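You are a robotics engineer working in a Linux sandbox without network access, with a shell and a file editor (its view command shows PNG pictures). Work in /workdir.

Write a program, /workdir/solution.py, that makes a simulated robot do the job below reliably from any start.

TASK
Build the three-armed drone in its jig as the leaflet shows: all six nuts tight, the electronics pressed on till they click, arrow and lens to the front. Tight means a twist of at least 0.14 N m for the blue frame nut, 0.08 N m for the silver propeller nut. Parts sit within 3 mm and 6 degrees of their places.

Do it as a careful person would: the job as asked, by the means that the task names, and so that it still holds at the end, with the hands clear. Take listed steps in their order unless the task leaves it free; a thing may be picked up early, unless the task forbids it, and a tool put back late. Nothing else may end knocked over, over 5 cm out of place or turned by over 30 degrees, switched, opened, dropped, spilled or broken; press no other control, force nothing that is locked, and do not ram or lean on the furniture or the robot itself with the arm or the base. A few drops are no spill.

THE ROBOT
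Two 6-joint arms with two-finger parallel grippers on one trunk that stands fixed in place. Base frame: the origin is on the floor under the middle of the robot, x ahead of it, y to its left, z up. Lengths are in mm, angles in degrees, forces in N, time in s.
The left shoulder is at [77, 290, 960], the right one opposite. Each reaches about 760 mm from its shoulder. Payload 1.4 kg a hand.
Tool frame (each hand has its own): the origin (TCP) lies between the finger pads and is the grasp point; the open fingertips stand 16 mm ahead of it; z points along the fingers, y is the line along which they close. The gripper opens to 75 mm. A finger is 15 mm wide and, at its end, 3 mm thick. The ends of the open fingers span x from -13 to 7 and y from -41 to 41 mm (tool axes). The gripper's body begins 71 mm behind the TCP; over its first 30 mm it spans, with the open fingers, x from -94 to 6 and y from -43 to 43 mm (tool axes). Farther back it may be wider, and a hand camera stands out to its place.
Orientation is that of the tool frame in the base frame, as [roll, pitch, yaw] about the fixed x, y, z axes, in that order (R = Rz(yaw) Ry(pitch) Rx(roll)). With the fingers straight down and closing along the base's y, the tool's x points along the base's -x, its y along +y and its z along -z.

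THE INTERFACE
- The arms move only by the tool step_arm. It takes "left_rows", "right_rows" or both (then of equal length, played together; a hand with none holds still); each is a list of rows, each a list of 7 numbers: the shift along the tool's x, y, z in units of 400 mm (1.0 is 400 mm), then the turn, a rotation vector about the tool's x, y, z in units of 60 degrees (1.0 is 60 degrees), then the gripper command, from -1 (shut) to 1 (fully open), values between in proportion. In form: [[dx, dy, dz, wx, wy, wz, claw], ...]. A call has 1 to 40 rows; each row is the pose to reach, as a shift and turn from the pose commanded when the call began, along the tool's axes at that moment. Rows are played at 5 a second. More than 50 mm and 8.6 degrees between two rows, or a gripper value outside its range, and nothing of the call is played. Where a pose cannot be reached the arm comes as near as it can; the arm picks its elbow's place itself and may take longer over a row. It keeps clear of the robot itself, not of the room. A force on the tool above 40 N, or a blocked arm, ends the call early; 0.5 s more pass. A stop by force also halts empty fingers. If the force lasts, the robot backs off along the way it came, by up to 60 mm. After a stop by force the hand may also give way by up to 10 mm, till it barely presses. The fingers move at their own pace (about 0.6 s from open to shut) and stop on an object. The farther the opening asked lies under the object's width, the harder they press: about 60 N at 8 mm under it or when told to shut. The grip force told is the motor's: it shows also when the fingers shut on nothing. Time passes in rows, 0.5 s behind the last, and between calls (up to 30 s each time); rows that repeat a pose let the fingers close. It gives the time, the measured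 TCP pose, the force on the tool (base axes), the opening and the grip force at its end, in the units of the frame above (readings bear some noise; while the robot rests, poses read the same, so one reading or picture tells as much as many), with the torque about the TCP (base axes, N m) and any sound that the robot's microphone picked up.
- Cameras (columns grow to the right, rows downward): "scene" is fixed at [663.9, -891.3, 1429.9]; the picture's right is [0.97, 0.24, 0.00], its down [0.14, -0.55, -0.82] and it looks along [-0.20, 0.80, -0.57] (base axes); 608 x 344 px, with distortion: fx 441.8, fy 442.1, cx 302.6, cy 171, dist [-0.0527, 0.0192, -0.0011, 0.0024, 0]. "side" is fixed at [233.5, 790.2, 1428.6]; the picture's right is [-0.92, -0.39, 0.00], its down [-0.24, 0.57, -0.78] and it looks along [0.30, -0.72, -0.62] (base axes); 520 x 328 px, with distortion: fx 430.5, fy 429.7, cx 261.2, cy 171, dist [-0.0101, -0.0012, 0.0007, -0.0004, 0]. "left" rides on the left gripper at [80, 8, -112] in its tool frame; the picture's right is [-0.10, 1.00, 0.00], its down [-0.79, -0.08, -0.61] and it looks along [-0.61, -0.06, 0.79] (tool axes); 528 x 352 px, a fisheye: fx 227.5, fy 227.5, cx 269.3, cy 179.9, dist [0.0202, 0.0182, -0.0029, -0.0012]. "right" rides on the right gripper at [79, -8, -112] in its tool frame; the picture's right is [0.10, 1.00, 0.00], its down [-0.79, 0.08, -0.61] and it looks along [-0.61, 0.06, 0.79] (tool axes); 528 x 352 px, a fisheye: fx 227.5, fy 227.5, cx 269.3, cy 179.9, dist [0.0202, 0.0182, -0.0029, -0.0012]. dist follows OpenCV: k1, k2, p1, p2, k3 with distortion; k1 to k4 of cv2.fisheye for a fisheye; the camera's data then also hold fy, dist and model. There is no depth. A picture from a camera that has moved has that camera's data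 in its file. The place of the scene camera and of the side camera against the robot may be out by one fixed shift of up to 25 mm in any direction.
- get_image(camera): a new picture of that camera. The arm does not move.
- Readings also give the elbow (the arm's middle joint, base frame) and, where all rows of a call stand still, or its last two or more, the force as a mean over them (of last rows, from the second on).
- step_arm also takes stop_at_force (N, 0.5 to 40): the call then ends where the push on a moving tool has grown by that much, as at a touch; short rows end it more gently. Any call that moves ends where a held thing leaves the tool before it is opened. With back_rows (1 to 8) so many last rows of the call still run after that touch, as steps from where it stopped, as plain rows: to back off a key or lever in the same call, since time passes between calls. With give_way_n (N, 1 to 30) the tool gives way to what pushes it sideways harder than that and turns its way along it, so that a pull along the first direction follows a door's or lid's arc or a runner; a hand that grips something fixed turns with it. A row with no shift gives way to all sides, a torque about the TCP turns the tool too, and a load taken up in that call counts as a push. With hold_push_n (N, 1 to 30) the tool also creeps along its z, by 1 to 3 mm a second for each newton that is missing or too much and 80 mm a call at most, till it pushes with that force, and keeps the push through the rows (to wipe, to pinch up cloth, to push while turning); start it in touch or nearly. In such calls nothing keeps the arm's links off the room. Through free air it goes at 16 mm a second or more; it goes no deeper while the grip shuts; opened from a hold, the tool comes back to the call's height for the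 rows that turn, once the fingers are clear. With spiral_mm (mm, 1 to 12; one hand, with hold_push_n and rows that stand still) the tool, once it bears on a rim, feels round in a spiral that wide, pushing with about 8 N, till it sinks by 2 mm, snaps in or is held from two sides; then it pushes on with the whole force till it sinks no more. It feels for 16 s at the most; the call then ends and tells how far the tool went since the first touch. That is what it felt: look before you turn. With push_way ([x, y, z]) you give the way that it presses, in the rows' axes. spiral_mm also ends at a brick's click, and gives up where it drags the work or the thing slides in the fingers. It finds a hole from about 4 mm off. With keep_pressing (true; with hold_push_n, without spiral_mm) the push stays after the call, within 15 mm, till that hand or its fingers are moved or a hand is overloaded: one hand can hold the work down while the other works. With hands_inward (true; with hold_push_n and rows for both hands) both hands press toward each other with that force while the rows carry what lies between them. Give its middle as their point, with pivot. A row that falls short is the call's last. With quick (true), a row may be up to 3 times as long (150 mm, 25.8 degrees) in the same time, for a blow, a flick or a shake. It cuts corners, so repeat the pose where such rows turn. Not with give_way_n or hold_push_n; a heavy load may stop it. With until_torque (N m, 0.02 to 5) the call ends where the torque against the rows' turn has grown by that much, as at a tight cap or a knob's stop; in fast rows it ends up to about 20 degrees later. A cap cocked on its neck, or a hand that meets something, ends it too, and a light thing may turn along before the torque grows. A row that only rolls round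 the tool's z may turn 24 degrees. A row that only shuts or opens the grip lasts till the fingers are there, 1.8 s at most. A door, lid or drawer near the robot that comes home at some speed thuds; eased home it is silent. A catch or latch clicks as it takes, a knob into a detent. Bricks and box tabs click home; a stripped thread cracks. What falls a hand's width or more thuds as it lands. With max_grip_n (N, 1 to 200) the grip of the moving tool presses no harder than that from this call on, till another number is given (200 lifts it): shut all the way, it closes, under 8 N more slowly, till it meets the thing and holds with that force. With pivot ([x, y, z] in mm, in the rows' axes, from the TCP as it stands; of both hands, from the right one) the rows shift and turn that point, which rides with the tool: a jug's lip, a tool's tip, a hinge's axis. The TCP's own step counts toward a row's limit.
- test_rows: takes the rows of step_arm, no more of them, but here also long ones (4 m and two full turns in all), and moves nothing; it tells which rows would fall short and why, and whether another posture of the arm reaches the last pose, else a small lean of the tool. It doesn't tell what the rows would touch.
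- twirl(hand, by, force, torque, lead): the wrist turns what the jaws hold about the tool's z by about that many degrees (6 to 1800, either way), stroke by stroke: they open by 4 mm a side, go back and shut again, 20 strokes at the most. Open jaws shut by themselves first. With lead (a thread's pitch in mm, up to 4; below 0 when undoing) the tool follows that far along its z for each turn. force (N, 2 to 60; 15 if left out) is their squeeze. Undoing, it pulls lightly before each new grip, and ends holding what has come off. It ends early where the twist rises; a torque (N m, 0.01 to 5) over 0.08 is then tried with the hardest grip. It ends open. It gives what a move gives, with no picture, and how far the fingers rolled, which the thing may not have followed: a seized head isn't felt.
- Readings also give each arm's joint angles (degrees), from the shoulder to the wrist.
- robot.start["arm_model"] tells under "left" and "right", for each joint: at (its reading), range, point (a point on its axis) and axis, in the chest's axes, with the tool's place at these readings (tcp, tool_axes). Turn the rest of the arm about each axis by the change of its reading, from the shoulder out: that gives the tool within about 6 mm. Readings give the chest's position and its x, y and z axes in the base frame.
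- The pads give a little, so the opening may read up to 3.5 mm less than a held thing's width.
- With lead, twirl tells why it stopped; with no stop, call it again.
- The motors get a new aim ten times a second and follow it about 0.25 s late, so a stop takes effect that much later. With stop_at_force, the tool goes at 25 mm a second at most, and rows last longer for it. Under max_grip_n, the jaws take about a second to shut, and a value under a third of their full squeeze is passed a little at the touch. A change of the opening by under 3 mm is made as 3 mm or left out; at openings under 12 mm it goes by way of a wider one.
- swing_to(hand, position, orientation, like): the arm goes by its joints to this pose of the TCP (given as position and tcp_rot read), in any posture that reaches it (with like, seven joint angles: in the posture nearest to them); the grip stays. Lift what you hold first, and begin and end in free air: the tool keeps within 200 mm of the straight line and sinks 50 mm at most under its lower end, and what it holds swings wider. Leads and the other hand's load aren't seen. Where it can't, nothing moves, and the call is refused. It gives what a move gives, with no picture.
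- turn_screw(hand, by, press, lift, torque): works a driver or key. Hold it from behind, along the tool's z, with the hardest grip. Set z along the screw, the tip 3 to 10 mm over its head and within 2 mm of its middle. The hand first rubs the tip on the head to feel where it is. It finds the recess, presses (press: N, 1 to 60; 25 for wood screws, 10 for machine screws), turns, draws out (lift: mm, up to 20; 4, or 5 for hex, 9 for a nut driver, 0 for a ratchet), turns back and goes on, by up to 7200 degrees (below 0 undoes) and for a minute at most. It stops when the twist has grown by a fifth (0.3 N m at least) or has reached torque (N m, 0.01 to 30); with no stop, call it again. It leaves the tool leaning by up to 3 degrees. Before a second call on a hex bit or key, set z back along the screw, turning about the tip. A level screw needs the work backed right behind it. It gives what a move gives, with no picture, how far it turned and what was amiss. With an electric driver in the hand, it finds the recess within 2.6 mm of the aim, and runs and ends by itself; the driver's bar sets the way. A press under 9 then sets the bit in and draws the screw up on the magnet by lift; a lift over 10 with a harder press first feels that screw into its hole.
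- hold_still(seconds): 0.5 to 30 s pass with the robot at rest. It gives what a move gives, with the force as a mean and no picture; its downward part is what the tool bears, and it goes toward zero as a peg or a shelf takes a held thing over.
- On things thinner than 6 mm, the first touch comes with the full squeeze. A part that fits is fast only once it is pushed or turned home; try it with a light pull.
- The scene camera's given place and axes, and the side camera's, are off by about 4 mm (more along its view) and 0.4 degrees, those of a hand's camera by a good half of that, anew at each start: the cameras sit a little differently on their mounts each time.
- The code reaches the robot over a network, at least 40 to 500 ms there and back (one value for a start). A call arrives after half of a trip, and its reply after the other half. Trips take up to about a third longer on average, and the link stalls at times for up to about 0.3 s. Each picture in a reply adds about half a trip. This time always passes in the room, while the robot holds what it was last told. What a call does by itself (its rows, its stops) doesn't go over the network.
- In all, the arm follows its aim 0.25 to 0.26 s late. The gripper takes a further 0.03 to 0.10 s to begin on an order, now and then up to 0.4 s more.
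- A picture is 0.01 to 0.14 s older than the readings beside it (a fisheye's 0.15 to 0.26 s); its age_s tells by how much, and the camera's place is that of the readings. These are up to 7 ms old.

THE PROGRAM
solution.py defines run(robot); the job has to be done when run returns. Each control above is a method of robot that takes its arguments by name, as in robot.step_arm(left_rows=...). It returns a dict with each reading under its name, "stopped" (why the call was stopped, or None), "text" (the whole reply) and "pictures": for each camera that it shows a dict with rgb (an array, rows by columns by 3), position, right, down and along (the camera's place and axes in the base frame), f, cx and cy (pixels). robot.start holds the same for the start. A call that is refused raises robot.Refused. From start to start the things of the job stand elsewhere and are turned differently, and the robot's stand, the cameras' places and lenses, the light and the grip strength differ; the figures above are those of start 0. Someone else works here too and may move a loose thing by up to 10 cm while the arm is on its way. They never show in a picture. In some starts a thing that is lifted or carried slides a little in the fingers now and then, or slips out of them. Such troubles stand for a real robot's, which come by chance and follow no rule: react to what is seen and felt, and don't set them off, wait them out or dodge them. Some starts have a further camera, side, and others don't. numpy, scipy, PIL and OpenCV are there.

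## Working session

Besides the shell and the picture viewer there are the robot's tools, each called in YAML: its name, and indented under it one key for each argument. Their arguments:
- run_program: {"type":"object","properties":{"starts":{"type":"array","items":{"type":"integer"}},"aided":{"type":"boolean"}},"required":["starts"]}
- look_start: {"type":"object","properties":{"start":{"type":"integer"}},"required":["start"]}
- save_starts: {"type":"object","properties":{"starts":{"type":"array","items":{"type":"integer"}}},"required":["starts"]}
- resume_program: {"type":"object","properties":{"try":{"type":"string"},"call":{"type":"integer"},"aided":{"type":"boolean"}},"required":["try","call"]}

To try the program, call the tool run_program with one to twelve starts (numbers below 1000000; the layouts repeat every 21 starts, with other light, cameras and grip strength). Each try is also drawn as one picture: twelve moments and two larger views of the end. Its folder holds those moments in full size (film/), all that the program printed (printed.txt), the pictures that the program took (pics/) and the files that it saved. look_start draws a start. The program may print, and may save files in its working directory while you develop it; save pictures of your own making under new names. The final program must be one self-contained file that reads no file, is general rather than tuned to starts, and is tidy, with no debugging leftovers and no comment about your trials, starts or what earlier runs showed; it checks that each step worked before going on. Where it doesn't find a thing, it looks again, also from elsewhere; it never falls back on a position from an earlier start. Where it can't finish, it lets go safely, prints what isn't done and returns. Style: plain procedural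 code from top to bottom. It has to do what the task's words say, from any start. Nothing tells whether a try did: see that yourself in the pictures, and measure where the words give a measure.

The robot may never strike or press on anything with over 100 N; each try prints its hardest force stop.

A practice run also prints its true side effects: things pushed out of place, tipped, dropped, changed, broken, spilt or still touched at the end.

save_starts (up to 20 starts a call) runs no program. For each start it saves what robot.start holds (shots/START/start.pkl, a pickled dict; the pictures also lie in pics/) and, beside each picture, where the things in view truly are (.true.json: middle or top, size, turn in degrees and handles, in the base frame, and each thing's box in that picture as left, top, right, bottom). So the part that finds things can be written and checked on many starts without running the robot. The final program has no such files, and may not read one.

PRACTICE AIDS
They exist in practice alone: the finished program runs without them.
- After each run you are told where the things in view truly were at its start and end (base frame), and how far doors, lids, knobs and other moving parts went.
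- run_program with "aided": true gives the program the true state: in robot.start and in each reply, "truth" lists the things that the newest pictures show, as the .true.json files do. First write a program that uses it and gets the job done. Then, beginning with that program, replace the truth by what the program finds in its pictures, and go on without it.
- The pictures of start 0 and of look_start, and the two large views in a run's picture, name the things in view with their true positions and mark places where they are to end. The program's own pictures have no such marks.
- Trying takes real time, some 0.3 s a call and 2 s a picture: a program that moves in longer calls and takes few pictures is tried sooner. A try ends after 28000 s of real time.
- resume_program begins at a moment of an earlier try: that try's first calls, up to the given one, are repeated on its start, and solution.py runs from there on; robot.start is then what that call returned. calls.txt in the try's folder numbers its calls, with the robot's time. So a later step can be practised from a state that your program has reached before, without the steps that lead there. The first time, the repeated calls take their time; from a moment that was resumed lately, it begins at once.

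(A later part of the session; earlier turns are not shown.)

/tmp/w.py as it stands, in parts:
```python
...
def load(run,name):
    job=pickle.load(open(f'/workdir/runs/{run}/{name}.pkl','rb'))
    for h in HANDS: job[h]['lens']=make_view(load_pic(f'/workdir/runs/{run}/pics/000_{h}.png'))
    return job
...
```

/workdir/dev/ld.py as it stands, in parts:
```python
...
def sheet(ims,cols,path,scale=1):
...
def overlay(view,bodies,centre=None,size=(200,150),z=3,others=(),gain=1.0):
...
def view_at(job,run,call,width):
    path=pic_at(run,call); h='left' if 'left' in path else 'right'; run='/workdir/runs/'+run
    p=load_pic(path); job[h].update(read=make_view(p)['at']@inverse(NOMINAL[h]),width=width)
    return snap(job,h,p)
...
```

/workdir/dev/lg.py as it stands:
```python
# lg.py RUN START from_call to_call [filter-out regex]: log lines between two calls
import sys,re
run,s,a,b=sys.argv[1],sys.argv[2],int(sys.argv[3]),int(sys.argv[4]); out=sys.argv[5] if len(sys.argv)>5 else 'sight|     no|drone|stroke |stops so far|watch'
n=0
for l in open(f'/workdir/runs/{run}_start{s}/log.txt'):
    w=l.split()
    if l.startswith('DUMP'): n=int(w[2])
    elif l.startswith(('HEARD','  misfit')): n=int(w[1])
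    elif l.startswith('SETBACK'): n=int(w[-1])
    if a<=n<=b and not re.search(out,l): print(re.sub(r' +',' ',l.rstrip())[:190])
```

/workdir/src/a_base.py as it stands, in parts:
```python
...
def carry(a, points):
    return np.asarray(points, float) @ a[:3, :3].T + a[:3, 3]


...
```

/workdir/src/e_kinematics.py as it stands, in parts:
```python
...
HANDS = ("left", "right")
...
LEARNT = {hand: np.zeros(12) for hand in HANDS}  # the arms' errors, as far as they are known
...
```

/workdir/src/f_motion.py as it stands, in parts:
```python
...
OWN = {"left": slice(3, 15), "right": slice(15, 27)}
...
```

View /tmp/pv.png

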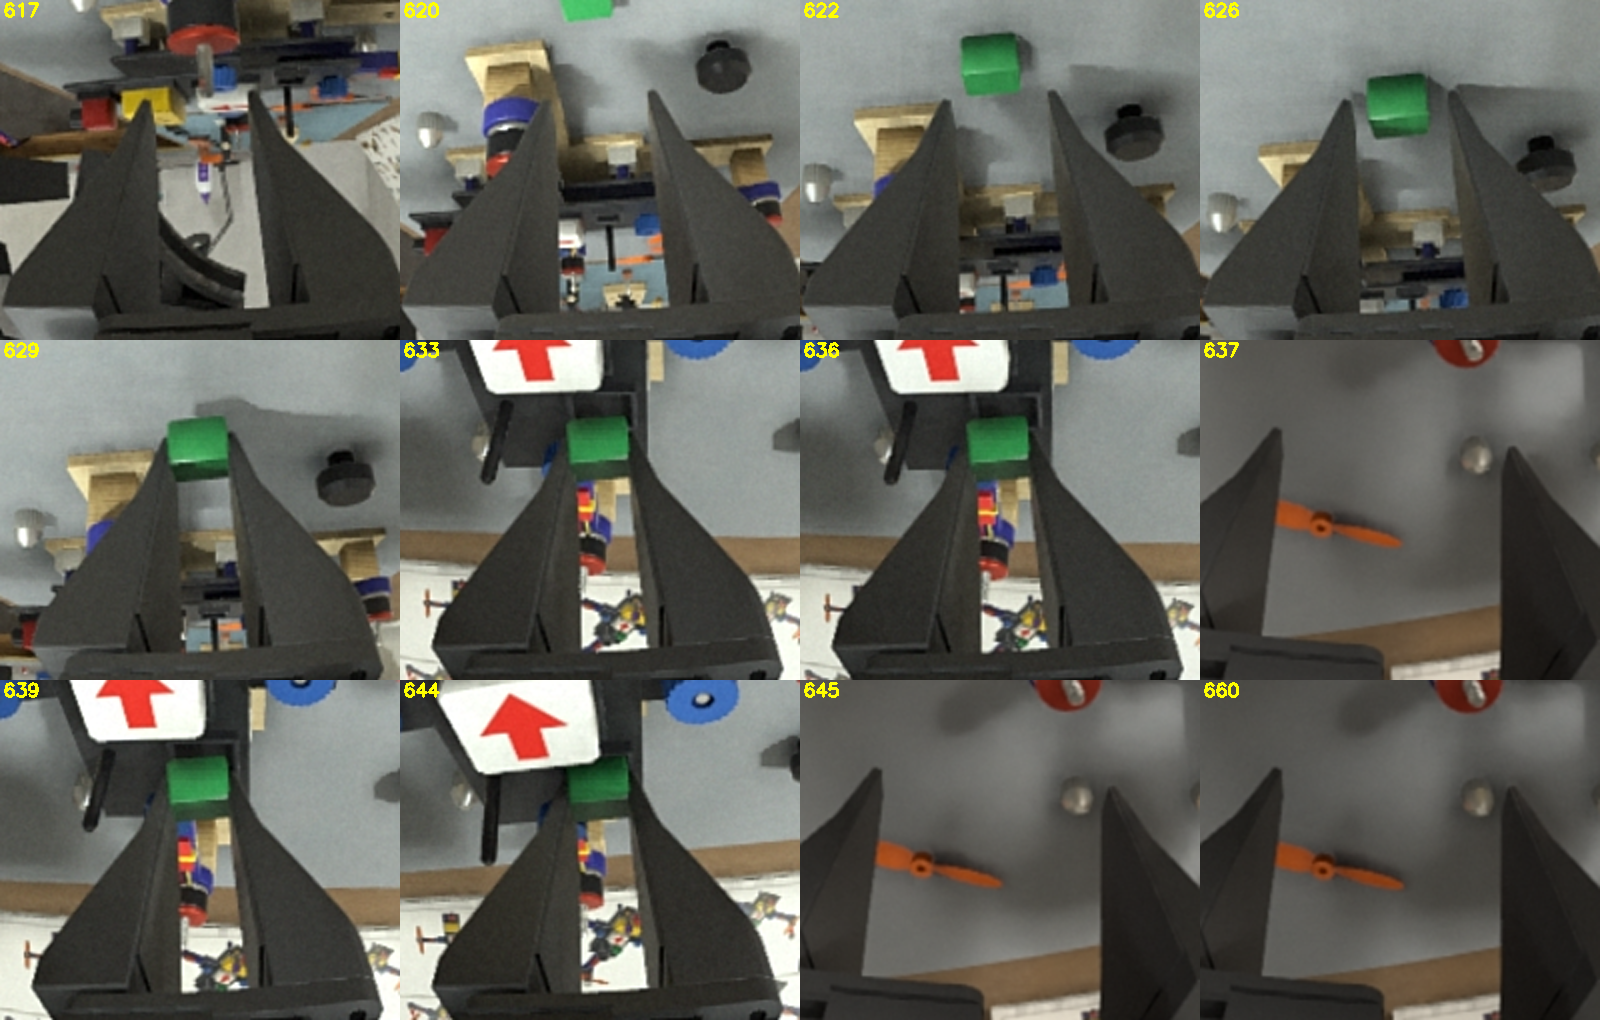

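```bash
cd /workdir; cat src/h_planning.py
```

```text
# ---------------------------------------------------------------- room for the hand, ways and grasps

# Where a part may be pinched: point, width, headings of the hand in the part's axes, and a handicap.
# Rough pinches let the part turn in the fingers, and serve only to bring it nearer.
ANY, SQUARE, ALONG, ACROSS, ROUGH = range(0, 360, 15), (0, 90, 180, 270), (0, 180), (90, 270), 10
PINCHES = {
    "arm": [((18, 0, 6), 14, ALONG, 0), ((42, 0, 7), 14, ALONG, 1), ((-10, 0, 6), 14, ALONG, 4), ((60, 0, 6), 14, ALONG, 3),
            ((82, 0, 19), 23.5, ANY, ROUGH)],
    "plate": [((-42, 0, 4), 60, ALONG, 0), ((-30, 0, 4), 60, ALONG, 0), ((38, 0, 3), 60, ALONG, 3), ((-70, 0, 3), 60, ALONG, 5),
              ((62, 0, 3), 60, ALONG, 5), ((38, -19, 22), 4, ANY, ROUGH)],
    "frame nut": [((0, 0, 7), 17, ANY, 0)],
    "battery": [((0, 0, 12), 28, ACROSS, 0), ((0, 0, 12), 54, ALONG, 1), ((0, 14, 12), 28, ACROSS, 3), ((0, -14, 12), 28, ACROSS, 3),
                ((0, 0, 12), 44, (60, 75, 105, 120, 240, 255, 285, 300), ROUGH), ((0, 0, 12), 60, (15, 30, 150, 165, 195, 210, 330, 345), ROUGH),
                *[((0, y, 12), 36, [a + b for a in ACROSS for b in (-30, -15, 0, 15, 30)], ROUGH + 1) for y in (-19, 19)]],
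    "controller": [((0, 0, 10), 34, SQUARE, 0), ((0, 0, 10), 46, ANY, ROUGH),
                   *[((x, y, 10), 40, (a - 15, a, a + 15), ROUGH + 1) for x, y, a in ((-10, 0, 0), (0, -10, 90), (10, 0, 180), (0, 10, 270))]],
    "camera": [((0, 0, 13), 19, ALONG, 0), ((0, 0, 13), 26, ANY, ROUGH), ((-4.5, 0, 13), 27, ANY, ROUGH + 2)],
    "receiver": [((0, 0, 10), 18, ALONG, 0), ((0, 0, 10), 14, ACROSS, 0), ((0, 0, 10), 23, ANY, ROUGH)],
    "antenna": [((0, 0, 43), 14.6, ANY, 0), ((0, 0, 24), 3.6, ANY, 2)],
    "GPS": [((0, 0, 13), 25.4, ANY, 0)],
    "propeller": [((0, 0, 5.5), 15, ALONG, 0), ((0, 0, 5.5), 38, [a + b for a in ALONG for b in (-30, -15, 15, 30, 45)], ROUGH),
                  ((0, 0, 5.5), 38, (135, 315), ROUGH + 14),
                  *[((x, 0, 4), 42 - 0.6 * abs(x), [a + b for a in ALONG], ROUGH + abs(x / 20) ** 3 + abs(b) / 2)
                    for x in (-30, 30, -37, 37, -43, 43, -47, 47) for b in (-15, 0, 15)]],
    "propeller nut": [((0, 0, 7), 16.4, ANY, 0)],
}
# Balls that hold a hand (middle in the tool's axes, radius), and five along its arm.
BALLS = np.array([[0, 0, 0, 40], [-25, 0, -40, 55], [-44, 0, -85, 72], [-44, 0, -135, 60], [-44, 0, -175, 55], [25, 0, -120, 35],
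                  [75, 0, -115, 35], *[[0, 0, 0, 55]] * 5])


def skin(form, spacing=3.0):
    """Points on the edges and the upper faces of a shape."""
    if "skin" not in form:
        count = np.ceil(np.linalg.norm(form["b"] - form["a"], axis=1) / spacing).astype(int)
        points = [np.linspace(a, b, n + 1) for a, b, n in zip(form["a"], form["b"], count)]
        low, high = form["a"].min(0), form["a"].max(0)
        floor = np.mgrid[low[0]:high[0]:spacing, low[1]:high[1]:spacing, 0:1].reshape(3, -1).T
        rays = unit(floor - 1e5 * UP)
        far = cast([(form, np.eye(4))], 1e5 * UP, rays)[0]
        points = np.concatenate(points + [1e5 * UP + rays[far < np.inf] * far[far < np.inf, None]])
        form["skin"] = points[np.unique(np.round(points / 1.5), axis=0, return_index=True)[1]]
    return form["skin"]


def obstacles(job, *left_out):
    return np.concatenate([np.zeros((0, 3))] + [carry(at, skin(form)) for form, at in bodies(job, *left_out) + job["to_come"]])


@functools.lru_cache(maxsize=None)
def hand_solids(width, opening):
    """The half of the hand at positive y, with the room that a finger sweeps between a width and an opening."""
    a, b = width / 2, opening / 2
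    waist = rect(-25, 7, a, b + 7.5)
    return [solid(waist, -11, 16, BLACK, rect(-4.5, 7, a, b + 3)), solid(rect(-78, 7, a + 2, b + 36), -71, -11, BLACK, waist),
            solid(rect(-100, -45, -1, max(50, b + 42)), -64, -46, BLACK),
            solid(rect(-108, 10, -1, max(50, b + 42)), -100, -64, BLACK), solid(rect(-140, -10, -1, 40), -250, -100, BLACK),
            solid(rect(-15, 88, -1, 18), -130, -118, BLACK),
            solid(rect(-11, 11, -1, 26), -22, 2, BLACK, at=pose([80, 0, -112], [0, -37.6, 0]))]


def hand_hull(opening):
    hull = np.concatenate([np.linspace(s["v"][a], s["v"][b], 7) for s in hand_solids(0, opening) for a, b in s["edges"][:, :2]])
    return np.r_[hull, hull * [1, -1, 1]]


def room(tools, points, width, opening):
    """For each tool pose, how far the hand stays from the points and its body from the mat, and how high its tips are."""
    solids = hand_solids(width, opening)
    corners = np.concatenate([s["v"] for s in solids])
    corners = np.r_[corners, corners * [1, -1, 1]]
    heights = tools[:, 2, :3] @ corners.T + tools[:, 2, 3:] - MAT_TOP
    out = np.minimum(heights[:, corners[:, 2] < -40].min(1) / 2 - 1, 15)
    for k, tool in enumerate(tools):
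        x, y, z = local = tool[:3, :3].T @ points.T - (tool[:3, 3] @ tool[:3, :3])[:, None]
        local[1] = np.abs(y)
        local = local[:, (z < 23) & (y < opening / 2 + 22 - 0.5 * z) & (np.abs(x) < np.minimum(30 - 1.8 * z, 155))]
        for s in solids:
            out[k] = (s["normals"] @ local - s["offsets"][:, None]).max(0).min(initial=out[k])
    return out, heights.min(1)


def pinch_at(point, yaw, pitch, depth=4):
    """The tool pose whose fingertips reach past a point by a depth."""
    return tool_at(point, yaw, pitch) @ pose([-1.2 - 3 * np.sin(np.radians(pitch)), 0, depth - 16])


def tipped_pinches(kind):
    """The pinches of the upright part that close level after it has tipped, and rough ones about its middle."""
    form, found = SHAPES[kind], []
    for point, width, yaws, handicap in PINCHES[upright(kind)]:
        lines = [(form["rest"] @ tool_at(point, yaw))[:3, 1] for yaw in yaws]
        found.append((carry(form["rest"], point), width, [round(np.degrees(np.arctan2(-x, y))) for x, y, z in lines if abs(z) < 0.12], handicap))
    for yaw in ANY:
        along, across, height = carry(pose(turn=-yaw * UP), skin(form)).T
        near = np.abs(along) < 10
        middle = carry(pose(turn=yaw * UP), [0, (across[near].min() + across[near].max()) / 2, 0.55 * height[near].max()])
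        found += [(middle, np.ptp(across[near]), [yaw], ROUGH + np.ptp(across[near]) / 15)] * bool(np.ptp(across[near]) < 45)
    return found


def grasps(kind):
    """All ways to hold a part: the tool's pose in the part's axes, the width, a merit, and a number shared by alike ones."""
    form = SHAPES[kind]
    if "grasps" not in form:
        found, groups, period = [], {}, 360 // SYMMETRY.get(kind, 1)
        for k, (point, width, yaws, handicap) in enumerate(PINCHES[kind] if kind in KIT else tipped_pinches(kind)):
            blade = (np.sign(point[0]) if kind in KIT else 1.25) * (upright(kind) == "propeller")
            for yaw in yaws:
                pinch = (*carry(pose(turn=-yaw * UP), point).round(1), yaw % period, handicap)
                for pitch in (*range(-50, 30, 10), *range(28, 47, 3), *range(48, 57, 2)):
                    for depth in (2.5, 4, 5.5, 7.5):
                        found.append(dict(tool=pinch_at(point, yaw, pitch, depth), width=width, rough=handicap >= ROUGH, name=(k, yaw, pitch, depth),
                                          merit=depth - 1.5 - handicap - 0.12 * abs(pitch - 5), blade=blade,
                                          way=(pinch, pitch), group=groups.setdefault((pinch, pitch, depth), len(groups))))
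        form.update(grasps=found, fits={}, **{key: np.array([g[key] for g in found]) for key in ("tool", "merit", "rough", "blade", "group")})
    return form["grasps"]


def tool_on(at, grasp):
    """The tool's pose for a grasp, or for all of a shape's. A blade is pinched with the tips on the ground, however it leans."""
    if not np.any(grasp["blade"]):
        return at @ grasp["tool"]
    return np.where(np.not_equal(grasp["blade"], 0)[..., None, None], pose([*at[:2, 3], MAT_TOP], heading(at) * UP), at) @ grasp["tool"]


def rolled_back(grasp):
    """A pinched blade stands up on edge. This turns the hand so that the propeller falls the right way up when let go."""
    return about(4 * UP, 3 * abs(grasp["blade"]) * UP, np.array([-27, -6, 0]) * grasp["blade"])


def spare_rating(spare, least):
    return np.where(spare > least, 4 * np.log(np.clip(spare, 1, 30) / 30), -np.inf)


def reach_rating(hand, tools, hover, least):
    """From 0 down, how near to the arm's limits tool poses are; -inf where they are beyond them or lie too flat."""
    usable = (np.abs(tools[..., 2, 1]) < 0.3) & (tools[..., 2, 2] < -0.5)
    return spare_rating(usable * np.minimum(ease(hand, tools), ease(hand, raised(tools, hover))), least)


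def room_rating(kind, grasp, at, points, extra):
    """From 0 down, how much room a grasp of a part at a pose has, with the fingers extra mm wider; -inf with none."""
    form, width, tool = SHAPES[kind], grasp["width"], tool_on(at, grasp)
    if grasp["group"] not in form["fits"]:
        form["fits"][grasp["group"]] = room(raised(grasp["tool"], 1000)[None], skin(form) + 1000 * UP, width + 3, width + 3)[0][0] > 0.4
    if not form["fits"][grasp["group"]]:
        return -np.inf
    free, low = room(np.array([tool, raised(tool, 12)]), points, width, min(width + extra, 75))
    if free.min() < 0.3 or low[0] < min(carry(at, form["a"])[:, 2].min() - MAT_TOP, 0) - 0.5:
        return -np.inf
    over = points[points[:, 2] > tool[2, 3]]
    free = min(*free, *room(np.array([raised(tool, height) for height in (24, 36, 48)]), over, width, min(width + extra, 75))[0] - 1.5, 6)
    return 6 * np.log((free + 0.6) / 6.6) if free >= 0.3 else -np.inf


def best_carry(hand, kind, start, goal, points, exact=True, floor=-80.0):
    """The best alike grasps to take a part at one pose and to put it at another: (rating, taking, putting) or None."""
    every, form, best = grasps(kind), SHAPES[kind], None
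    reach = [reach_rating(hand, tool_on(start, form), 0, 3), reach_rating(hand, tool_on(goal, form), 25, 8 if exact else 3)]
    hopes = np.full((3, form["group"].max() + 1), -np.inf)
    for row, values in zip(hopes, (*reach, np.where(form["rough"] & exact, -np.inf, form["merit"]))):
        np.maximum.at(row, form["group"], values)
    for group in np.argsort(-hopes.sum(0)):
        if hopes[:, group].sum() <= floor:
            break
        rating, chosen = hopes[:, group].sum(), []
        for side, (at, extra) in enumerate(((start, 12), (goal, 7))):
            top, members = (floor - rating + hopes[side, group], None), np.flatnonzero(form["group"] == group)
            for k in members[np.argsort(-reach[side][members], kind="stable")]:
                if reach[side][k] > top[0]:
                    value = reach[side][k] + room_rating(kind, every[k], at, points, extra)
                    top = (value, every[k]) if value > top[0] else top
            if top[1] is None:
                break
            rating += top[0] - hopes[side, group]
            chosen.append(top[1])
        if len(chosen) == 2:
            floor, best = rating, (rating, *chosen)
    return best


def best_way(kind, start, goals, points, exact=True, floor=-80.0):
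    """The best carry by either hand to one of some goals: (rating, taking, putting, hand, goal) or None."""
    best = None
    for hand in HANDS:
        for goal in goals:
            found = best_carry(hand, kind, start, goal, points, exact, floor)
            floor, best = (found[0], (*found, hand, goal)) if found else (floor, best)
    return best


def promise(kind, at, points, exact, stages):
    """For poses on the mat (places x headings), how well a hand could carry a part between them and a given pose."""
    every, form, best = grasps(kind), SHAPES[kind], np.full(stages.shape[:2], -np.inf)
    for hand in HANDS:
        hopes = reach_rating(hand, tool_on(at, form), 25 * exact, 8 if exact else 3) + np.where(form["rough"] & exact, -np.inf, form["merit"])
        tried = set()
        for k in np.argsort(-hopes)[:np.isfinite(hopes).sum()]:
            if len(tried) < 6 and every[k]["way"] not in tried:
                rating = hopes[k] + room_rating(kind, every[k], at, points, 7 if exact else 12)
                if rating > -np.inf:
                    tried.add(every[k]["way"])
                    best = np.maximum(best, rating + reach_rating(hand, stages @ every[k]["tool"], 0, 10))
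    turns = SYMMETRY.get(kind, 1)
    return np.tile(best.reshape(len(best), turns, -1).max(1), turns)


def goals_of(seat):
    """The poses in which a part may be brought to rest on a seat."""
    return [raised(goal_of(dict(seat, yaw=yaw)), seat["rest"]) for yaw in (range(0, 180, 15) if seat["kind"] == "propeller" else [seat["yaw"]])]


def by_then(job, seat=None):
    """The job as it will stand when a seat's turn has come, or at the end."""
    before = list(itertools.takewhile(lambda s: s is not seat, job["seats"][len(job["built"]) - 1:]))
    gone = {s["kind"] for s in before} - {seat and seat["kind"]}
    return dict(job, parts=[p for p in job["parts"] if p["state"] != "loose" or upright(p["kind"]) not in gone],
                to_come=[(SHAPES[s["kind"]], goal) for s in before for goal in goals_of(s)[::2]])


def access(job, part, *left_out):
    """How well a part can be picked up as it lies; -inf if not at all."""
    return (best_way(part["kind"], part["at"], [part["at"]], obstacles(job, part, *left_out), False) or [-np.inf])[0]


def stages_for(job, part, rest=np.eye(4)):
    """Poses of a part on the mat (places x headings), and for each 0 if it is free now and later, else -inf."""
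    body, heights = carry(rest, skin(SHAPES[part["kind"]])[::2]) * [1, 1, 0], np.maximum(height_map(job, part), height_map(by_then(job), part))
    places = carry(job["jig"], level_grid(MAT_HALF - 15)[::10, ::10].reshape(-1, 3) + [*MAT_MIDDLE, -1])
    turns = np.array([pose(turn=[0, 0, heading(job["jig"]) + yaw]) @ pose(-body.mean(0)) for yaw in range(0, 360, 15)])
    free = np.zeros((len(places), len(turns)))
    for k, turn in enumerate(turns):
        spots = places[:, None] + carry(turn, body)
        on_mat = (np.abs(carry(inverse(job["jig"]), spots)[..., :2] - MAT_MIDDLE) < MAT_HALF - 2 + 10 * (part["kind"] == "plate")).all((1, 2))
        free[:, k] = np.where(on_mat & (heights[map_cells(spots)].max(1) <= MAT_TOP), 0, -np.inf)
    return np.array([pose(place) for place in places])[:, None] @ turns @ rest, free


def roominess(job, part, places):
    return np.minimum(KDTree(obstacles(job, part)[:, :2]).query(places[:, :2])[0], 110)


def upright_goals(job, part, count):
    """Poses on some roomy places near the robot in which to let go of a tipped part."""
    stages, free = stages_for(job, part, SHAPES[part["kind"]]["righted"])
    places, goals = stages[..., :3, 3].mean(1), []
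    hopes = roominess(job, part, places) - np.abs(reach_to(places) - 400) / 3 + free.max(1)
    for _ in range(count):
        k = hopes.argmax()
        goals += list(stages[k, free[k] == 0][::2])
        hopes[np.linalg.norm(places - places[k], axis=1) < 70] = -np.inf
    return goals


def best_stage(job, part, seat):
    """The carry to a free place on the mat from where a part best goes on to a seat, or is righted, and the rating of that."""
    kind, now, exact = part["kind"], obstacles(job, part), part["kind"] in KIT
    goals, then = (goals_of(seat)[::2], obstacles(by_then(job, seat), part)) if exact else (upright_goals(job, part, 1), now)
    stages, free = stages_for(job, part)
    places, far = stages[..., :3, 3].mean(1), np.maximum(reach_to(stages[..., 3]) - 450, 0) / 25
    handy = -45 - np.linalg.norm(stages[..., :2, 3] - [380, 0], axis=-1) / 20
    onward = np.max([handy] + [promise(kind, goal, then, exact, stages) for goal in goals], 0)
    hopes = free + promise(kind, part["at"], now, False, stages) + onward - far
    hopes += (-np.linalg.norm(places - goal_of(seat)[:3, 3], axis=1) / 150 if exact else roominess(job, part, places) / 10)[:, None]
    best = (-np.inf, None, None)
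    for _ in range(10):
        cell = np.unravel_index(hopes.argmax(), hopes.shape)
        first = best_way(kind, part["at"], [stages[cell]], now, False) if hopes[cell] > -np.inf else None
        put = first and stages[cell] @ rolled_back(first[2]) @ first[2]["tool"]
        if first and ease(first[3], put) > 3 and room(put[None], now, first[2]["width"], first[2]["width"])[0][0] > 0.2:
            second = (best_way(kind, stages[cell], goals, then, exact) or [handy[cell]])[0]
            worth = first[0] / 2 + second - far[cell]
            best = (worth, first, second) if worth > best[0] else best
        hopes[np.linalg.norm(places - places[cell[0]], axis=1) < 45] -= 3
    return best[1:]


def ground_under(job, place):
    return MAT_TOP if (np.abs(carry(inverse(job["jig"]), place)[:2] - MAT_MIDDLE) < MAT_HALF).all() else MAT_TOP - 2


def combings(hand, part):
    """Ways for a fingertip that turn a propeller end-on to a hand or draw another part nearer: spots, the part's pose after, a handicap.

    A propeller that is pushed clockwise, on its blade's high edge, may roll over.
    """
    middle, inward = part["at"][:3, 3], toward_shoulder(hand, part["at"])
    if part["kind"] != "propeller":
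        behind = np.max((middle - carry(part["at"], skin(SHAPES[part["kind"]]))) @ inward) + 10
        return [(middle + np.arange(-behind, 40, 4)[:, None] * inward, pose(35 * inward) @ part["at"], 0)]
    skew = wrap(heading(part["at"]) - bearing(hand, middle), 180)
    return [(np.array([middle + carry(pose(turn=angle * UP), side * far * inward) for angle in np.linspace(
        np.sign(turn) * (lead + 6) + turn, np.sign(turn) * lead, 16)]), about(middle, turn=-turn * UP) @ part["at"], far / 10 - side + 8 * (turn > 0))
        for turn in (skew, skew - 180) if 10 < abs(turn) < 140 for side in (1, -1) for far, lead in ((32, 24), (44, 14))]


def best_comb(job, part, least):
    """The hand and the tool poses that comb a part best with shut fingers, which reach farthest with the camera aside."""
    points, heights, best = obstacles(job, part), height_map(job, part), (-np.inf, None, None)
    for hand in HANDS:
        for spots, after, handicap in combings(hand, part):
            then = access(job, dict(part, at=after), part)
            if then < least:
                continue
            handicap += min(-then, 60) / 2 + 10 * (heights[map_cells(carry(after, skin(SHAPES[part["kind"]])))].max() > MAT_TOP + 1)
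            for roll, pitch in itertools.product((90, -90, 70, -70), range(21, 60, 2)):
                tip = tool_at(2.5 * UP, bearing(hand, spots[0]), pitch) @ pose(turn=roll * UP) @ pose([-1, 0, -15])
                tools = np.array([pose([*spot[:2], ground_under(job, spot)]) @ tip for spot in spots])
                rating = spare_rating(ease(hand, tools).min(), 3) - handicap - pitch / 10
                if rating > best[0] and room(raised(tools[::3], 5), points + 5 * UP, 0, 0)[0].min() > 1:
                    best = (rating, hand, tools)
    return best[1:]


def height_map(job, *left_out):
    """The greatest height within about 14 mm of each place of a 4 mm grid."""
    heights, points = np.full((300, 400), MAT_TOP, np.float32), obstacles(job, *left_out)
    np.maximum.at(heights, map_cells(points), points[:, 2])
    heights, (front, sides) = cv2.dilate(heights, cv2.getStructuringElement(cv2.MORPH_ELLIPSE, (9, 9))), map_cells(BOARD * [[1, -1, 1], [1, 1, 1]])
    heights[:front[0], sides[0]:sides[1]] = BOARD[2]
    return heights


def map_cells(points):
    return tuple(np.clip((points[..., k] + shift) / 4, 0, last).astype(int) for k, shift, last in ((0, 100, 299), (1, 800, 399)))


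def above(hand, at, height):
    """A pose raised, and drawn in or tilted where it would else come nearer to the arm's limits."""
    inward, across = toward_shoulder(hand, at), np.cross(UP, toward_shoulder(hand, at))
    changes = np.mgrid[0:150:2, -30:31:2].reshape(2, -1).T
    ways = np.tile(np.eye(4), (len(changes), 1, 1))
    ways[:, :3, :3] = Rotation.from_rotvec(changes[:, 1:] * across, degrees=True).as_matrix() @ at[:3, :3]
    ways[:, :3, 3] = at[:3, 3] + height * UP + changes[:, :1] * inward
    lack = np.maximum(min(ease(hand, at), 8) - 0.1 - ease(hand, ways), 0)
    return ways[np.argmin(100 * lack + np.abs(changes) @ [1, 3])]


def route(job, hand, goal, opening=0):
    """A way up, over everything that is known, past the other arm and down to a pose: the rise and the rest, or None."""
    start, part, heights = wish(job, hand), job[hand]["held"], height_map(job)
    hull, beside = hand_hull(round(max(job[hand]["width"], opening))), true_pose(job, other(hand))[None]
    hull = np.r_[hull, carry(part["grip"], skin(SHAPES[part["kind"]])[::3])] if part else hull
    least = min(15, apart(hand, np.array([start, goal]), beside).min() - 3)
    for inward in (0, 80, 160):
        for level in np.arange(min(start[2, 3], goal[2, 3]), 1000, 10):
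            ends = [above(hand, at, max(level - at[2, 3], 0)) for at in (start, goal)]
            drawn = [pose(inward * toward_shoulder(hand, at)) @ at for at in ends if inward]
            stops = [ends[0], *[at for at in drawn if ease(hand, at) > 5], ends[1]]
            way = [at for a, b in zip(stops, stops[1:]) for at in arc(hand, a, b)]
            points = np.array([carry(at, hull) for at in [ends[0]] + way])
            if (points[..., 2] - heights[map_cells(points)]).min() > 10:
                break
        rise = line(start, ends[0], 12) + [ends[0]] if np.linalg.norm(gap(start, ends[0])[:3]) > 3 else []
        way += [ends[1]] + line(ends[1], goal, 12) if np.linalg.norm(gap(goal, ends[1])[:3]) > 3 else []
        if apart(hand, np.array(rise + way), beside).min() > least:
            return rise, way + [goal]
    return None


def arc(hand, start, goal):
    """Poses from one (left out) to another, with each joint turning evenly."""
    a, b, way = joints_for(hand, start)[0], joints_for(hand, goal)[0], gap(start, goal)
    count = int(max(np.linalg.norm(way[:3]) / 28, np.linalg.norm(way[3:]) / 6, np.abs(b - a).max() / 6)) + 2
    return [tool_for(hand, q) for q in np.linspace(a, b, count)[1:]]


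def travel(job, hand, goal, opening=None):
    """Takes a hand through free air to a pose, and sets its opening on the way."""
    way = route(job, hand, goal, opening or 0)
    if way is None:
        raise Setback("the other arm is in the way")
    move(job, hand, way[0] + ([] if opening is None else [opening]) + way[1])
    behind = np.linalg.norm(gap(job[hand]["read"], job[hand]["aim"])[:3])
    if behind > 30:
        raise Setback(f"the {hand} arm is held up")
    if behind > 9:
        say("ADRIFT", hand, gap(job[hand]["read"], job[hand]["aim"]))  #DBG
        aim_at(job, hand, job[hand]["aim"])
        say("  then", gap(job[hand]["read"], job[hand]["aim"]))  #DBG


def home_of(hand):
    side = np.sign(SHOULDER[hand][1])
    return tool_at([290, 420 * side, 960], 25 * side, 15)


def park(job, hand):
    """Takes a hand out of the way, after the other one if that bars the way."""
    if np.linalg.norm(gap(home_of(hand), wish(job, hand))[:3]) > 30:
        if route(job, hand, home_of(hand)) is None:
            travel(job, other(hand), home_of(other(hand)))
        travel(job, hand, home_of(hand))


def limb(hand, tools):
    """Middles of the balls that hold a hand and its arm, for tool poses."""
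    swing, lift, elbow = np.radians(joints_for(hand, tools)[0].T[:3, :, None])
    out = np.cos(swing) * [1, 0, 0] + np.sin(swing) * [0, 1, 0]
    upper, fore = (np.sin(a) * out + np.cos(a) * UP for a in (lift, lift + elbow - np.radians(BEND)))
    arm = [SHOULDER[hand] + 20 * out + a * UPPER * upper + b * FORE * fore for a, b in ((0.6, 0), (1, 0), (1, 0.33), (1, 0.67), (1, 1))]
    return np.concatenate([tools[:, None, :3, 3] + BALLS[:-5, :3] @ tools[:, :3, :3].swapaxes(1, 2), np.stack(arm, 1)], 1)


def apart(hand, tools, beside):
    """How far an arm stays, at each of some tool poses, from the other one at all of its poses beside."""
    far = np.linalg.norm(limb(hand, tools)[:, None, :, None] - limb(other(hand), beside)[None, :, None], axis=-1)
    return (far - BALLS[:, 3] - BALLS[:, 3:]).min((1, 2, 3))


def best_watch(job, hand, part, tool, sink):
    """The pose from which the other hand's camera best tells how far a part lies from the camera of a hand at a pose."""
    form, at, watcher = SHAPES[part["kind"]], tool @ part["grip"], other(hand)
    point, mount, fingers = at[:3, 3] + 5 * UP, job[watcher]["mount"], finger_shape(75)
    view, turns, sights = dict(job[watcher]["lens"], at=mount), [], []
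    for slant, turn, pitch in itertools.product((38, 50, 62), range(-80, 81, 20), range(0, 50, 10)):
        lined, ray = tool_at([0, 0, 0], turn, pitch), tool_at([0, 0, 0], 0, slant)[:3, 2]
        rays = (ray + np.r_[0.2 * np.eye(3), -0.2 * np.eye(3)]) @ lined[:3, :3]
        if in_picture(view, project(view, mount[:3, 3] + 100 * rays), 8).all() and (cast([(fingers, np.eye(4))], mount[:3, 3], rays)[1] < 0).all():
            turns.append(lined @ pose(-mount[:3, 3])), sights.append(ray)
    tools = np.array([pose(point, [0, 0, yaw]) @ pose(-far * ray) @ lined for far in (190, 230, 280, 340)
                      for yaw in range(0, 360, 12) for lined, ray in zip(turns, sights)])
    tools = tools[(ease(watcher, tools) > 12) & (tools[:, 2, 3] > MAT_TOP + 30)]
    beside = np.array([raised(tool, -sink), tool, above(hand, tool, 60)])
    swept = np.concatenate([carry(over @ part["grip"], skin(form)[::25]) for over in beside])
    free = np.minimum(apart(watcher, tools, beside), np.min(
        np.linalg.norm(limb(watcher, tools)[:, :3, None] - swept, axis=-1) - BALLS[:3, 3:], (1, 2)))
    tools, rated = tools[np.argsort(-free)[:np.sum(free > 24)]], []
    heights, hull, tried = height_map(job), hand_hull(75), set()
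    others, ray = bodies(job, near=point), unit(point - (tool @ job[hand]["mount"])[:3, 3])
    for watch, spare in zip(tools, -np.sort(-free)):
        eye, points = tuple(carry(watch, mount[:3, 3]).round()), carry(watch, hull)
        if eye not in tried and (points[:, 2] - heights[map_cells(points)]).min() > 15:
            tried.add(eye)
            view.update(at=watch @ mount, near=[(finger_shape(part["width"]), tool @ pose([x, 0, 2])) for x in (-2, 2)])
            edges = outline(view, form, at, others, most=120)
            points = carry(at, edges["local"])
            rates = edge_rates(view, points, edges["normal"]) @ ray * np.exp(-0.5 * (np.linalg.norm(points - point, axis=1) / 60) ** 2)
            worth = np.sum(edges["trust"] * np.tanh(np.linalg.norm(edges["step"], axis=1) / 40) * np.abs(rates) ** 1.3)
            rated.append((worth * min(1, 0.6 + spare / 120), watch))
    rated.sort(key=lambda entry: -entry[0])
    return next((watch for worth, watch in rated[:20] if route(job, watcher, watch, 75)), None)
```

```bash
cd /workdir; for s in 7 10 11 12 15 16 19 27 39; do echo "== $s: $(awk '/^DUMP seat/{k=$2} /^PLAN/{p[k]=$0} /^  watch/{w[k]++} /^  corner/{c[k]++} END{for(i=7;i<=10;i++){k="seat"i; match(p[k],/\(.*\)/); printf "%s %s w%d/c%d; ", i, substr(p[k],RSTART,RLENGTH), w[k], c[k]}}' runs/046_start$s/log.txt)"; done; python dev/lg.py 046 12 610 740 'sight|     no|drone|stops so|press |held|corner' | cut -c1-150 | head -40
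```

```text
== 7: 7 (2, 270, 20, 7.5) w1/c1; 8 (0, 0, 20, 7.5) w1/c1; 9 (0, 0, 10, 7.5) w1/c1; 10 (0, 180, 37, 7.5) w1/c1; 
== 10: 7 (0, 270, 34, 7.5) w1/c1; 8 (0, 0, 20, 7.5) w1/c1; 9 (0, 0, 10, 7.5) w1/c1; 10 (0, 180, 40, 7.5) w1/c1; 
== 11: 7 (0, 270, 10, 7.5) w1/c1; 8 (0, 90, 10, 7.5) w1/c1; 9 (0, 0, 20, 7.5) w1/c1; 10 (0, 180, 28, 7.5) w2/c2; 
== 12: 7 (1, 180, 10, 7.5) w1/c1; 8 (0, 0, 20, 7.5) w1/c1; 9 (0, 0, 10, 7.5) w1/c1; 10 (1, 270, 28, 7.5) w11/c11; 
== 15: 7 (0, 90, 20, 7.5) w1/c1; 8 (0, 0, 20, 7.5) w1/c1; 9 (0, 0, 10, 7.5) w1/c1; 10 (0, 180, 28, 7.5) w21/c21; 
== 16: 7 (0, 270, 10, 7.5) w1/c1; 8 (0, 0, 20, 7.5) w1/c1; 9 (0, 0, 10, 7.5) w1/c1; 10 (0, 180, 28, 7.5) w25/c25; 
== 19: 7 (0, 270, 10, 7.5) w1/c1; 8 (0, 0, 20, 7.5) w1/c1; 9 (0, 0, 10, 7.5) w1/c1; 10 (0, 0, 20, 7.5) w1/c1; 
== 27: 7 (0, 270, 20, 7.5) w1/c1; 8 (0, 0, 20, 7.5) w1/c1; 9 (0, 0, 10, 7.5) w1/c1; 10 (0, 180, 31, 7.5) w7/c7; 
== 39: 7 (0, 270, 10, 7.5) w1/c1; 8 (0, 0, 20, 7.5) w1/c1; 9 (0, 0, 10, 7.5) w1/c1; 10 (0, 180, 20, 7.5) w1/c1; 
DUMP seat10 610 t 1237.0
PLAN receiver left 4.2 True (0, 180, 20, 7.5) [514.47 39.37]
take receiver left (0, 180, 20, 7.5) 0.95 [ 0.17 -0.81 0.59 -0.29 0.08 1.7 ] [419.59 -89.47 742.57]
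 TRUTH orange propeller [-135.6 -118.65 3. ] [101.0, 14.0, 8.0] 3.39 {'tilt': 0, 'foot_top_z': [742.0, 750.0]}
 miss [-0.12 -0.98 -0.63] 0.85 None 2.27
 miss [-0.3 1.01 2.32] 0.62 -0.0 2.33
 miss [ 0.74 0.76 -0.84] 0.7 -0.0 2.32
 width 17.1 [0.09 1.05 0.86 0.07 0.31 1.31]
 watch [ 525.72 -130.58 828.47] [-2.99 0.01 1.81 0.05 0.32 -0.05]
 slid [ 1.07 0.5 -1.01 -1.09 5.04 0.51] 0.88
 depth 0.46 37.0 -0.24
 misfit 627 [ -0.83 -1.99 -10.96 -1. -4.41 0.09] F [-0.4 -0.4 -0.1] lag [1.11 1.66 3.51] at [41.35 15.42 57.24]
 depth 0.44 37.0 -0.12
 misfit 630 [-0.3 1.87 -9.29 -0.15 -0.06 0.01] F [0.1 0.5 0.4] lag [1.13 0.65 4.25] at [40.8 11.7 55.67]
 depth 0.46 36.0 -0.22
 misfit 633 [ 0.17 0.72 -8.54 -0.03 0.21 -0.09] F [ 0.7 0.4 -0.3] lag [0.92 0.38 3.79] at [40.3 12.77 54.88]
 depth 0.57 35.0 0.6
 misfit 638 [-0.04 -0.84 -2.27 0.55 -0.1 -0.03] F [-0.2 0.8 4.6] lag [12.37 -9.62 21.04] at [38.21 16.23 46.47]
 unloaded [ 1.86 -0.08 1.19 0.49 -0.58 0.08] [-1.9 1.8 2.6]
 depth 0.53 36.0 0.08
 misfit 653 [-0.31 -0.6 -2.11 0.14 0.79 -0.3 ] F [-1.9 1.8 2.6] lag [ 7.9 -3.41 10.89] at [39.23 15.61 46.49]
 watch [ 525.81 -130.6 828.22] [-0.23 1.16 2.72 0.28 0.02 -0.04]
 depth 0.42 39.0 -0.08
 misfit 658 [ -3.08 0.48 -10.62 -0.03 0.17 0.08] F [ 0. -0.5 0.4] lag [1.93 0.36 4.62] at [42.81 13.15 56.75]
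 depth 0.42 37.0 -0.09
 misfit 661 [ 0.89 0.1 -7.43 -0.01 -0.25 0.39] F [ 0.1 -1.1 0.4] lag [1.16 0.43 3.9 ] at [38.77 13.47 53.66]
 depth 0.51 37.0 -0.86
 misfit 666 [ 0.92 1.18 -3.57 0.77 -0.78 -0.19] F [-0.1 1.2 4.2] lag [ 13.88 -10.86 21.99] at [37.09 14.24 47.93]
 watch [ 460.2 -157.79 851.66] [ 0.41 0.87 -2.08 0.06 0.46 0.1 ]
 depth 0.59 32.0 -0.13
 misfit 671 [-1.25 -0.14 -9.93 0.27 -0.05 0.17] F [-0.4 -0.1 0.8] lag [ 1.03 -0.1 4.72] at [40.73 17.07 56.35]
 depth 0.52 24.0 0.56
 misfit 676 [ 0.29 0.05 -2.26 -0.36 0.59 0.16] F [-0.6 1.8 2.7] lag [15.47 -1.51 18.92] at [37.71 14.94 46.61]
 unloaded [ 0.88 -1.15 1.8 0.3 -0.49 -0.09] [ 1. -1.4 2.3]
 depth 0.53 25.0 -0.28
 misfit 691 [ 0.21 0.16 -2.31 -0.31 0.66 -0.21] F [ 1. -1.4 2.3] lag [ 6.88 -4.41 11.5 ] at [38.53 14.35 46.9 ]
 watch [ 421.34 -104.54 828.44] [ 0.56 -0.72 3.03 0.44 -0.15 0.12]
 depth 0.66 47.0 -1.19
 misfit 696 [ -1.4 -0.27 -11.14 -0.25 -0.07 0.35] F [-0.1 0.9 -0.1] lag [2.53 0.42 4.88] at [37.77 13.28 57.77]
 depth 0.49 47.0 -0.26
```

```bash
cd /workdir; cat > /tmp/a.py <<'E'
import glob,re
for d in sorted(glob.glob('/workdir/runs/046_start*'),key=lambda d:int(d.split('start')[1])):
    seat=None; out={}; L=open(d+'/log.txt').read().split('\n')
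    for i,l in enumerate(L):
        if l.startswith('DUMP seat'): seat=int(l.split()[1][4:])
        if seat in (7,8,9,10):
            if l.startswith('  misfit'):
                v=re.findall(r'\[(.*?)\]',l); m=[float(x) for x in v[0].split()]; lag=[float(x) for x in v[2].split()]
                if lag[2]>12 : out.setdefault(seat,[]).append('%.1f'%m[2])
            if l.startswith('CHECK'): out.setdefault(seat,[]).append('ck'+' '.join('%.1f'%float(x) for x in re.findall(r'\[(.*?)\]',l)[0].split()[:5]))
            if 'snap' in l: out.setdefault(seat,[]).append('SNAP')
    print(d.split('start')[1],' | '.join(' '.join(out[k][:3]+(['..']+out[k][-2:] if len(out[k])>5 else out[k][3:])) for k in out))
E
python /tmp/a.py
```

```text
3 
7 SNAP ck-0.0 -0.2 -0.4 -1.6 1.4 | -0.3 ck0.0 -0.4 0.3 0.1 0.1 SNAP | SNAP ck0.1 1.2 -0.1 0.1 1.6 | -0.5 SNAP ck-0.7 -0.2 -0.3 0.1 1.4 SNAP
10 -0.3 ck-0.2 0.2 -1.0 -1.9 0.6 SNAP | -1.9 ck0.3 0.1 -0.0 0.3 0.4 SNAP | SNAP ck-0.4 -0.8 0.7 0.6 1.1 | -1.3 -1.4 ck0.3 0.3 -0.5 -0.2 -0.6 SNAP
11 0.5 ck-0.3 0.4 -0.1 -0.8 -0.2 SNAP | -0.9 ck-0.1 0.1 -0.1 0.6 -1.0 SNAP | SNAP ck-0.2 -0.7 -0.3 -1.4 0.5 | -2.4 -2.2 ck-2.0 -0.3 0.3 0.1 2.0 SNAP
12 -0.0 SNAP ck-0.4 1.2 -0.8 0.8 1.5 | -0.3 ck-0.2 -0.4 0.2 -0.8 0.4 SNAP | ck-0.1 0.2 -0.9 1.0 2.2 SNAP | -2.3 -3.6 -2.3 .. -0.2 ck-1.1 -0.0 0.5 -1.1 2.0
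15 -0.3 ck-1.0 -0.2 -0.6 -1.2 2.9 SNAP | -1.6 ck-0.1 -0.1 -0.1 -0.2 0.6 SNAP | ck-0.5 0.1 -0.6 0.8 2.4 SNAP | -3.2 -3.1 -4.0 .. ck0.4 -0.1 -0.6 0.3 0.3 ck1.0 1.0 -0.9 0.2 0.8
16 -0.5 SNAP ck-0.8 -1.3 -1.0 0.3 1.3 | -1.2 ck0.1 0.3 0.3 -0.2 -0.1 SNAP | SNAP ck-0.5 -0.9 0.3 -0.0 1.5 | -2.0 -2.3 -2.5 .. -2.9 -3.0
19 -0.7 SNAP ck-1.5 -1.5 -0.9 0.3 4.8 ck-0.5 -0.2 -1.8 -0.8 2.7 SNAP | -1.4 ck-0.1 -0.2 -0.1 -0.3 0.8 SNAP | SNAP ck0.5 1.2 -0.2 -0.5 1.8 | -1.9 ck-1.2 -1.1 -0.1 -0.3 2.1 SNAP
27 ck0.2 0.2 -0.6 -0.8 -0.4 SNAP | -1.0 ck0.1 -0.2 0.0 -0.1 0.5 SNAP | -0.6 SNAP ck0.7 -0.6 -1.1 0.1 1.0 SNAP | -4.0 -4.3 -4.8 .. -0.0 ck1.6 0.6 -1.1 -0.2 -0.4
29 
38 -0.6 ck0.7 -0.3 -0.6 -0.2 -0.1 SNAP | -0.7 ck0.2 -0.4 0.3 -0.5 -0.0 SNAP | SNAP 0.2 SNAP ck0.7 -0.1 0.6 0.1 0.2 | -2.0 ck-0.6 0.6 -0.4 -0.3 1.8 SNAP
39 SNAP ck0.7 -0.8 -0.2 -0.2 0.0 SNAP | ck-0.0 0.1 0.2 -0.1 0.6 SNAP | SNAP ck-0.1 -0.0 -0.2 -1.6 -0.1 | ck-0.3 0.6 -1.3 -0.6 2.7 SNAP
```

```bash
cd /workdir; cat > /tmp/a.py <<'E'
exec(open('/workdir/dev/ld.py').read())
ims=[]
for run,pk,calls in (('046_start16','held10_629',(644,645,659,660)),('046_start12',None,(637,638,652,653))):
    f=glob.glob('/workdir/runs/%s/%s*'%(run,pk or 'held10'))[0]
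    job=pickle.load(open(f,'rb')); LEARNT.update({h:job['model'][OWN[h]] for h in HANDS})
    for c in calls:
        try: v=view_at(job,run,c,17)
        except Exception as e: print(c,e); continue
        cen=carry(job['jig'],[38,15,50])
        ims.append(overlay(v,[],cen,(66,66),6,gain=1.6))
sheet(ims,4,'/tmp/a.png')
E
python /tmp/a.py
```

```text
(no output)
```

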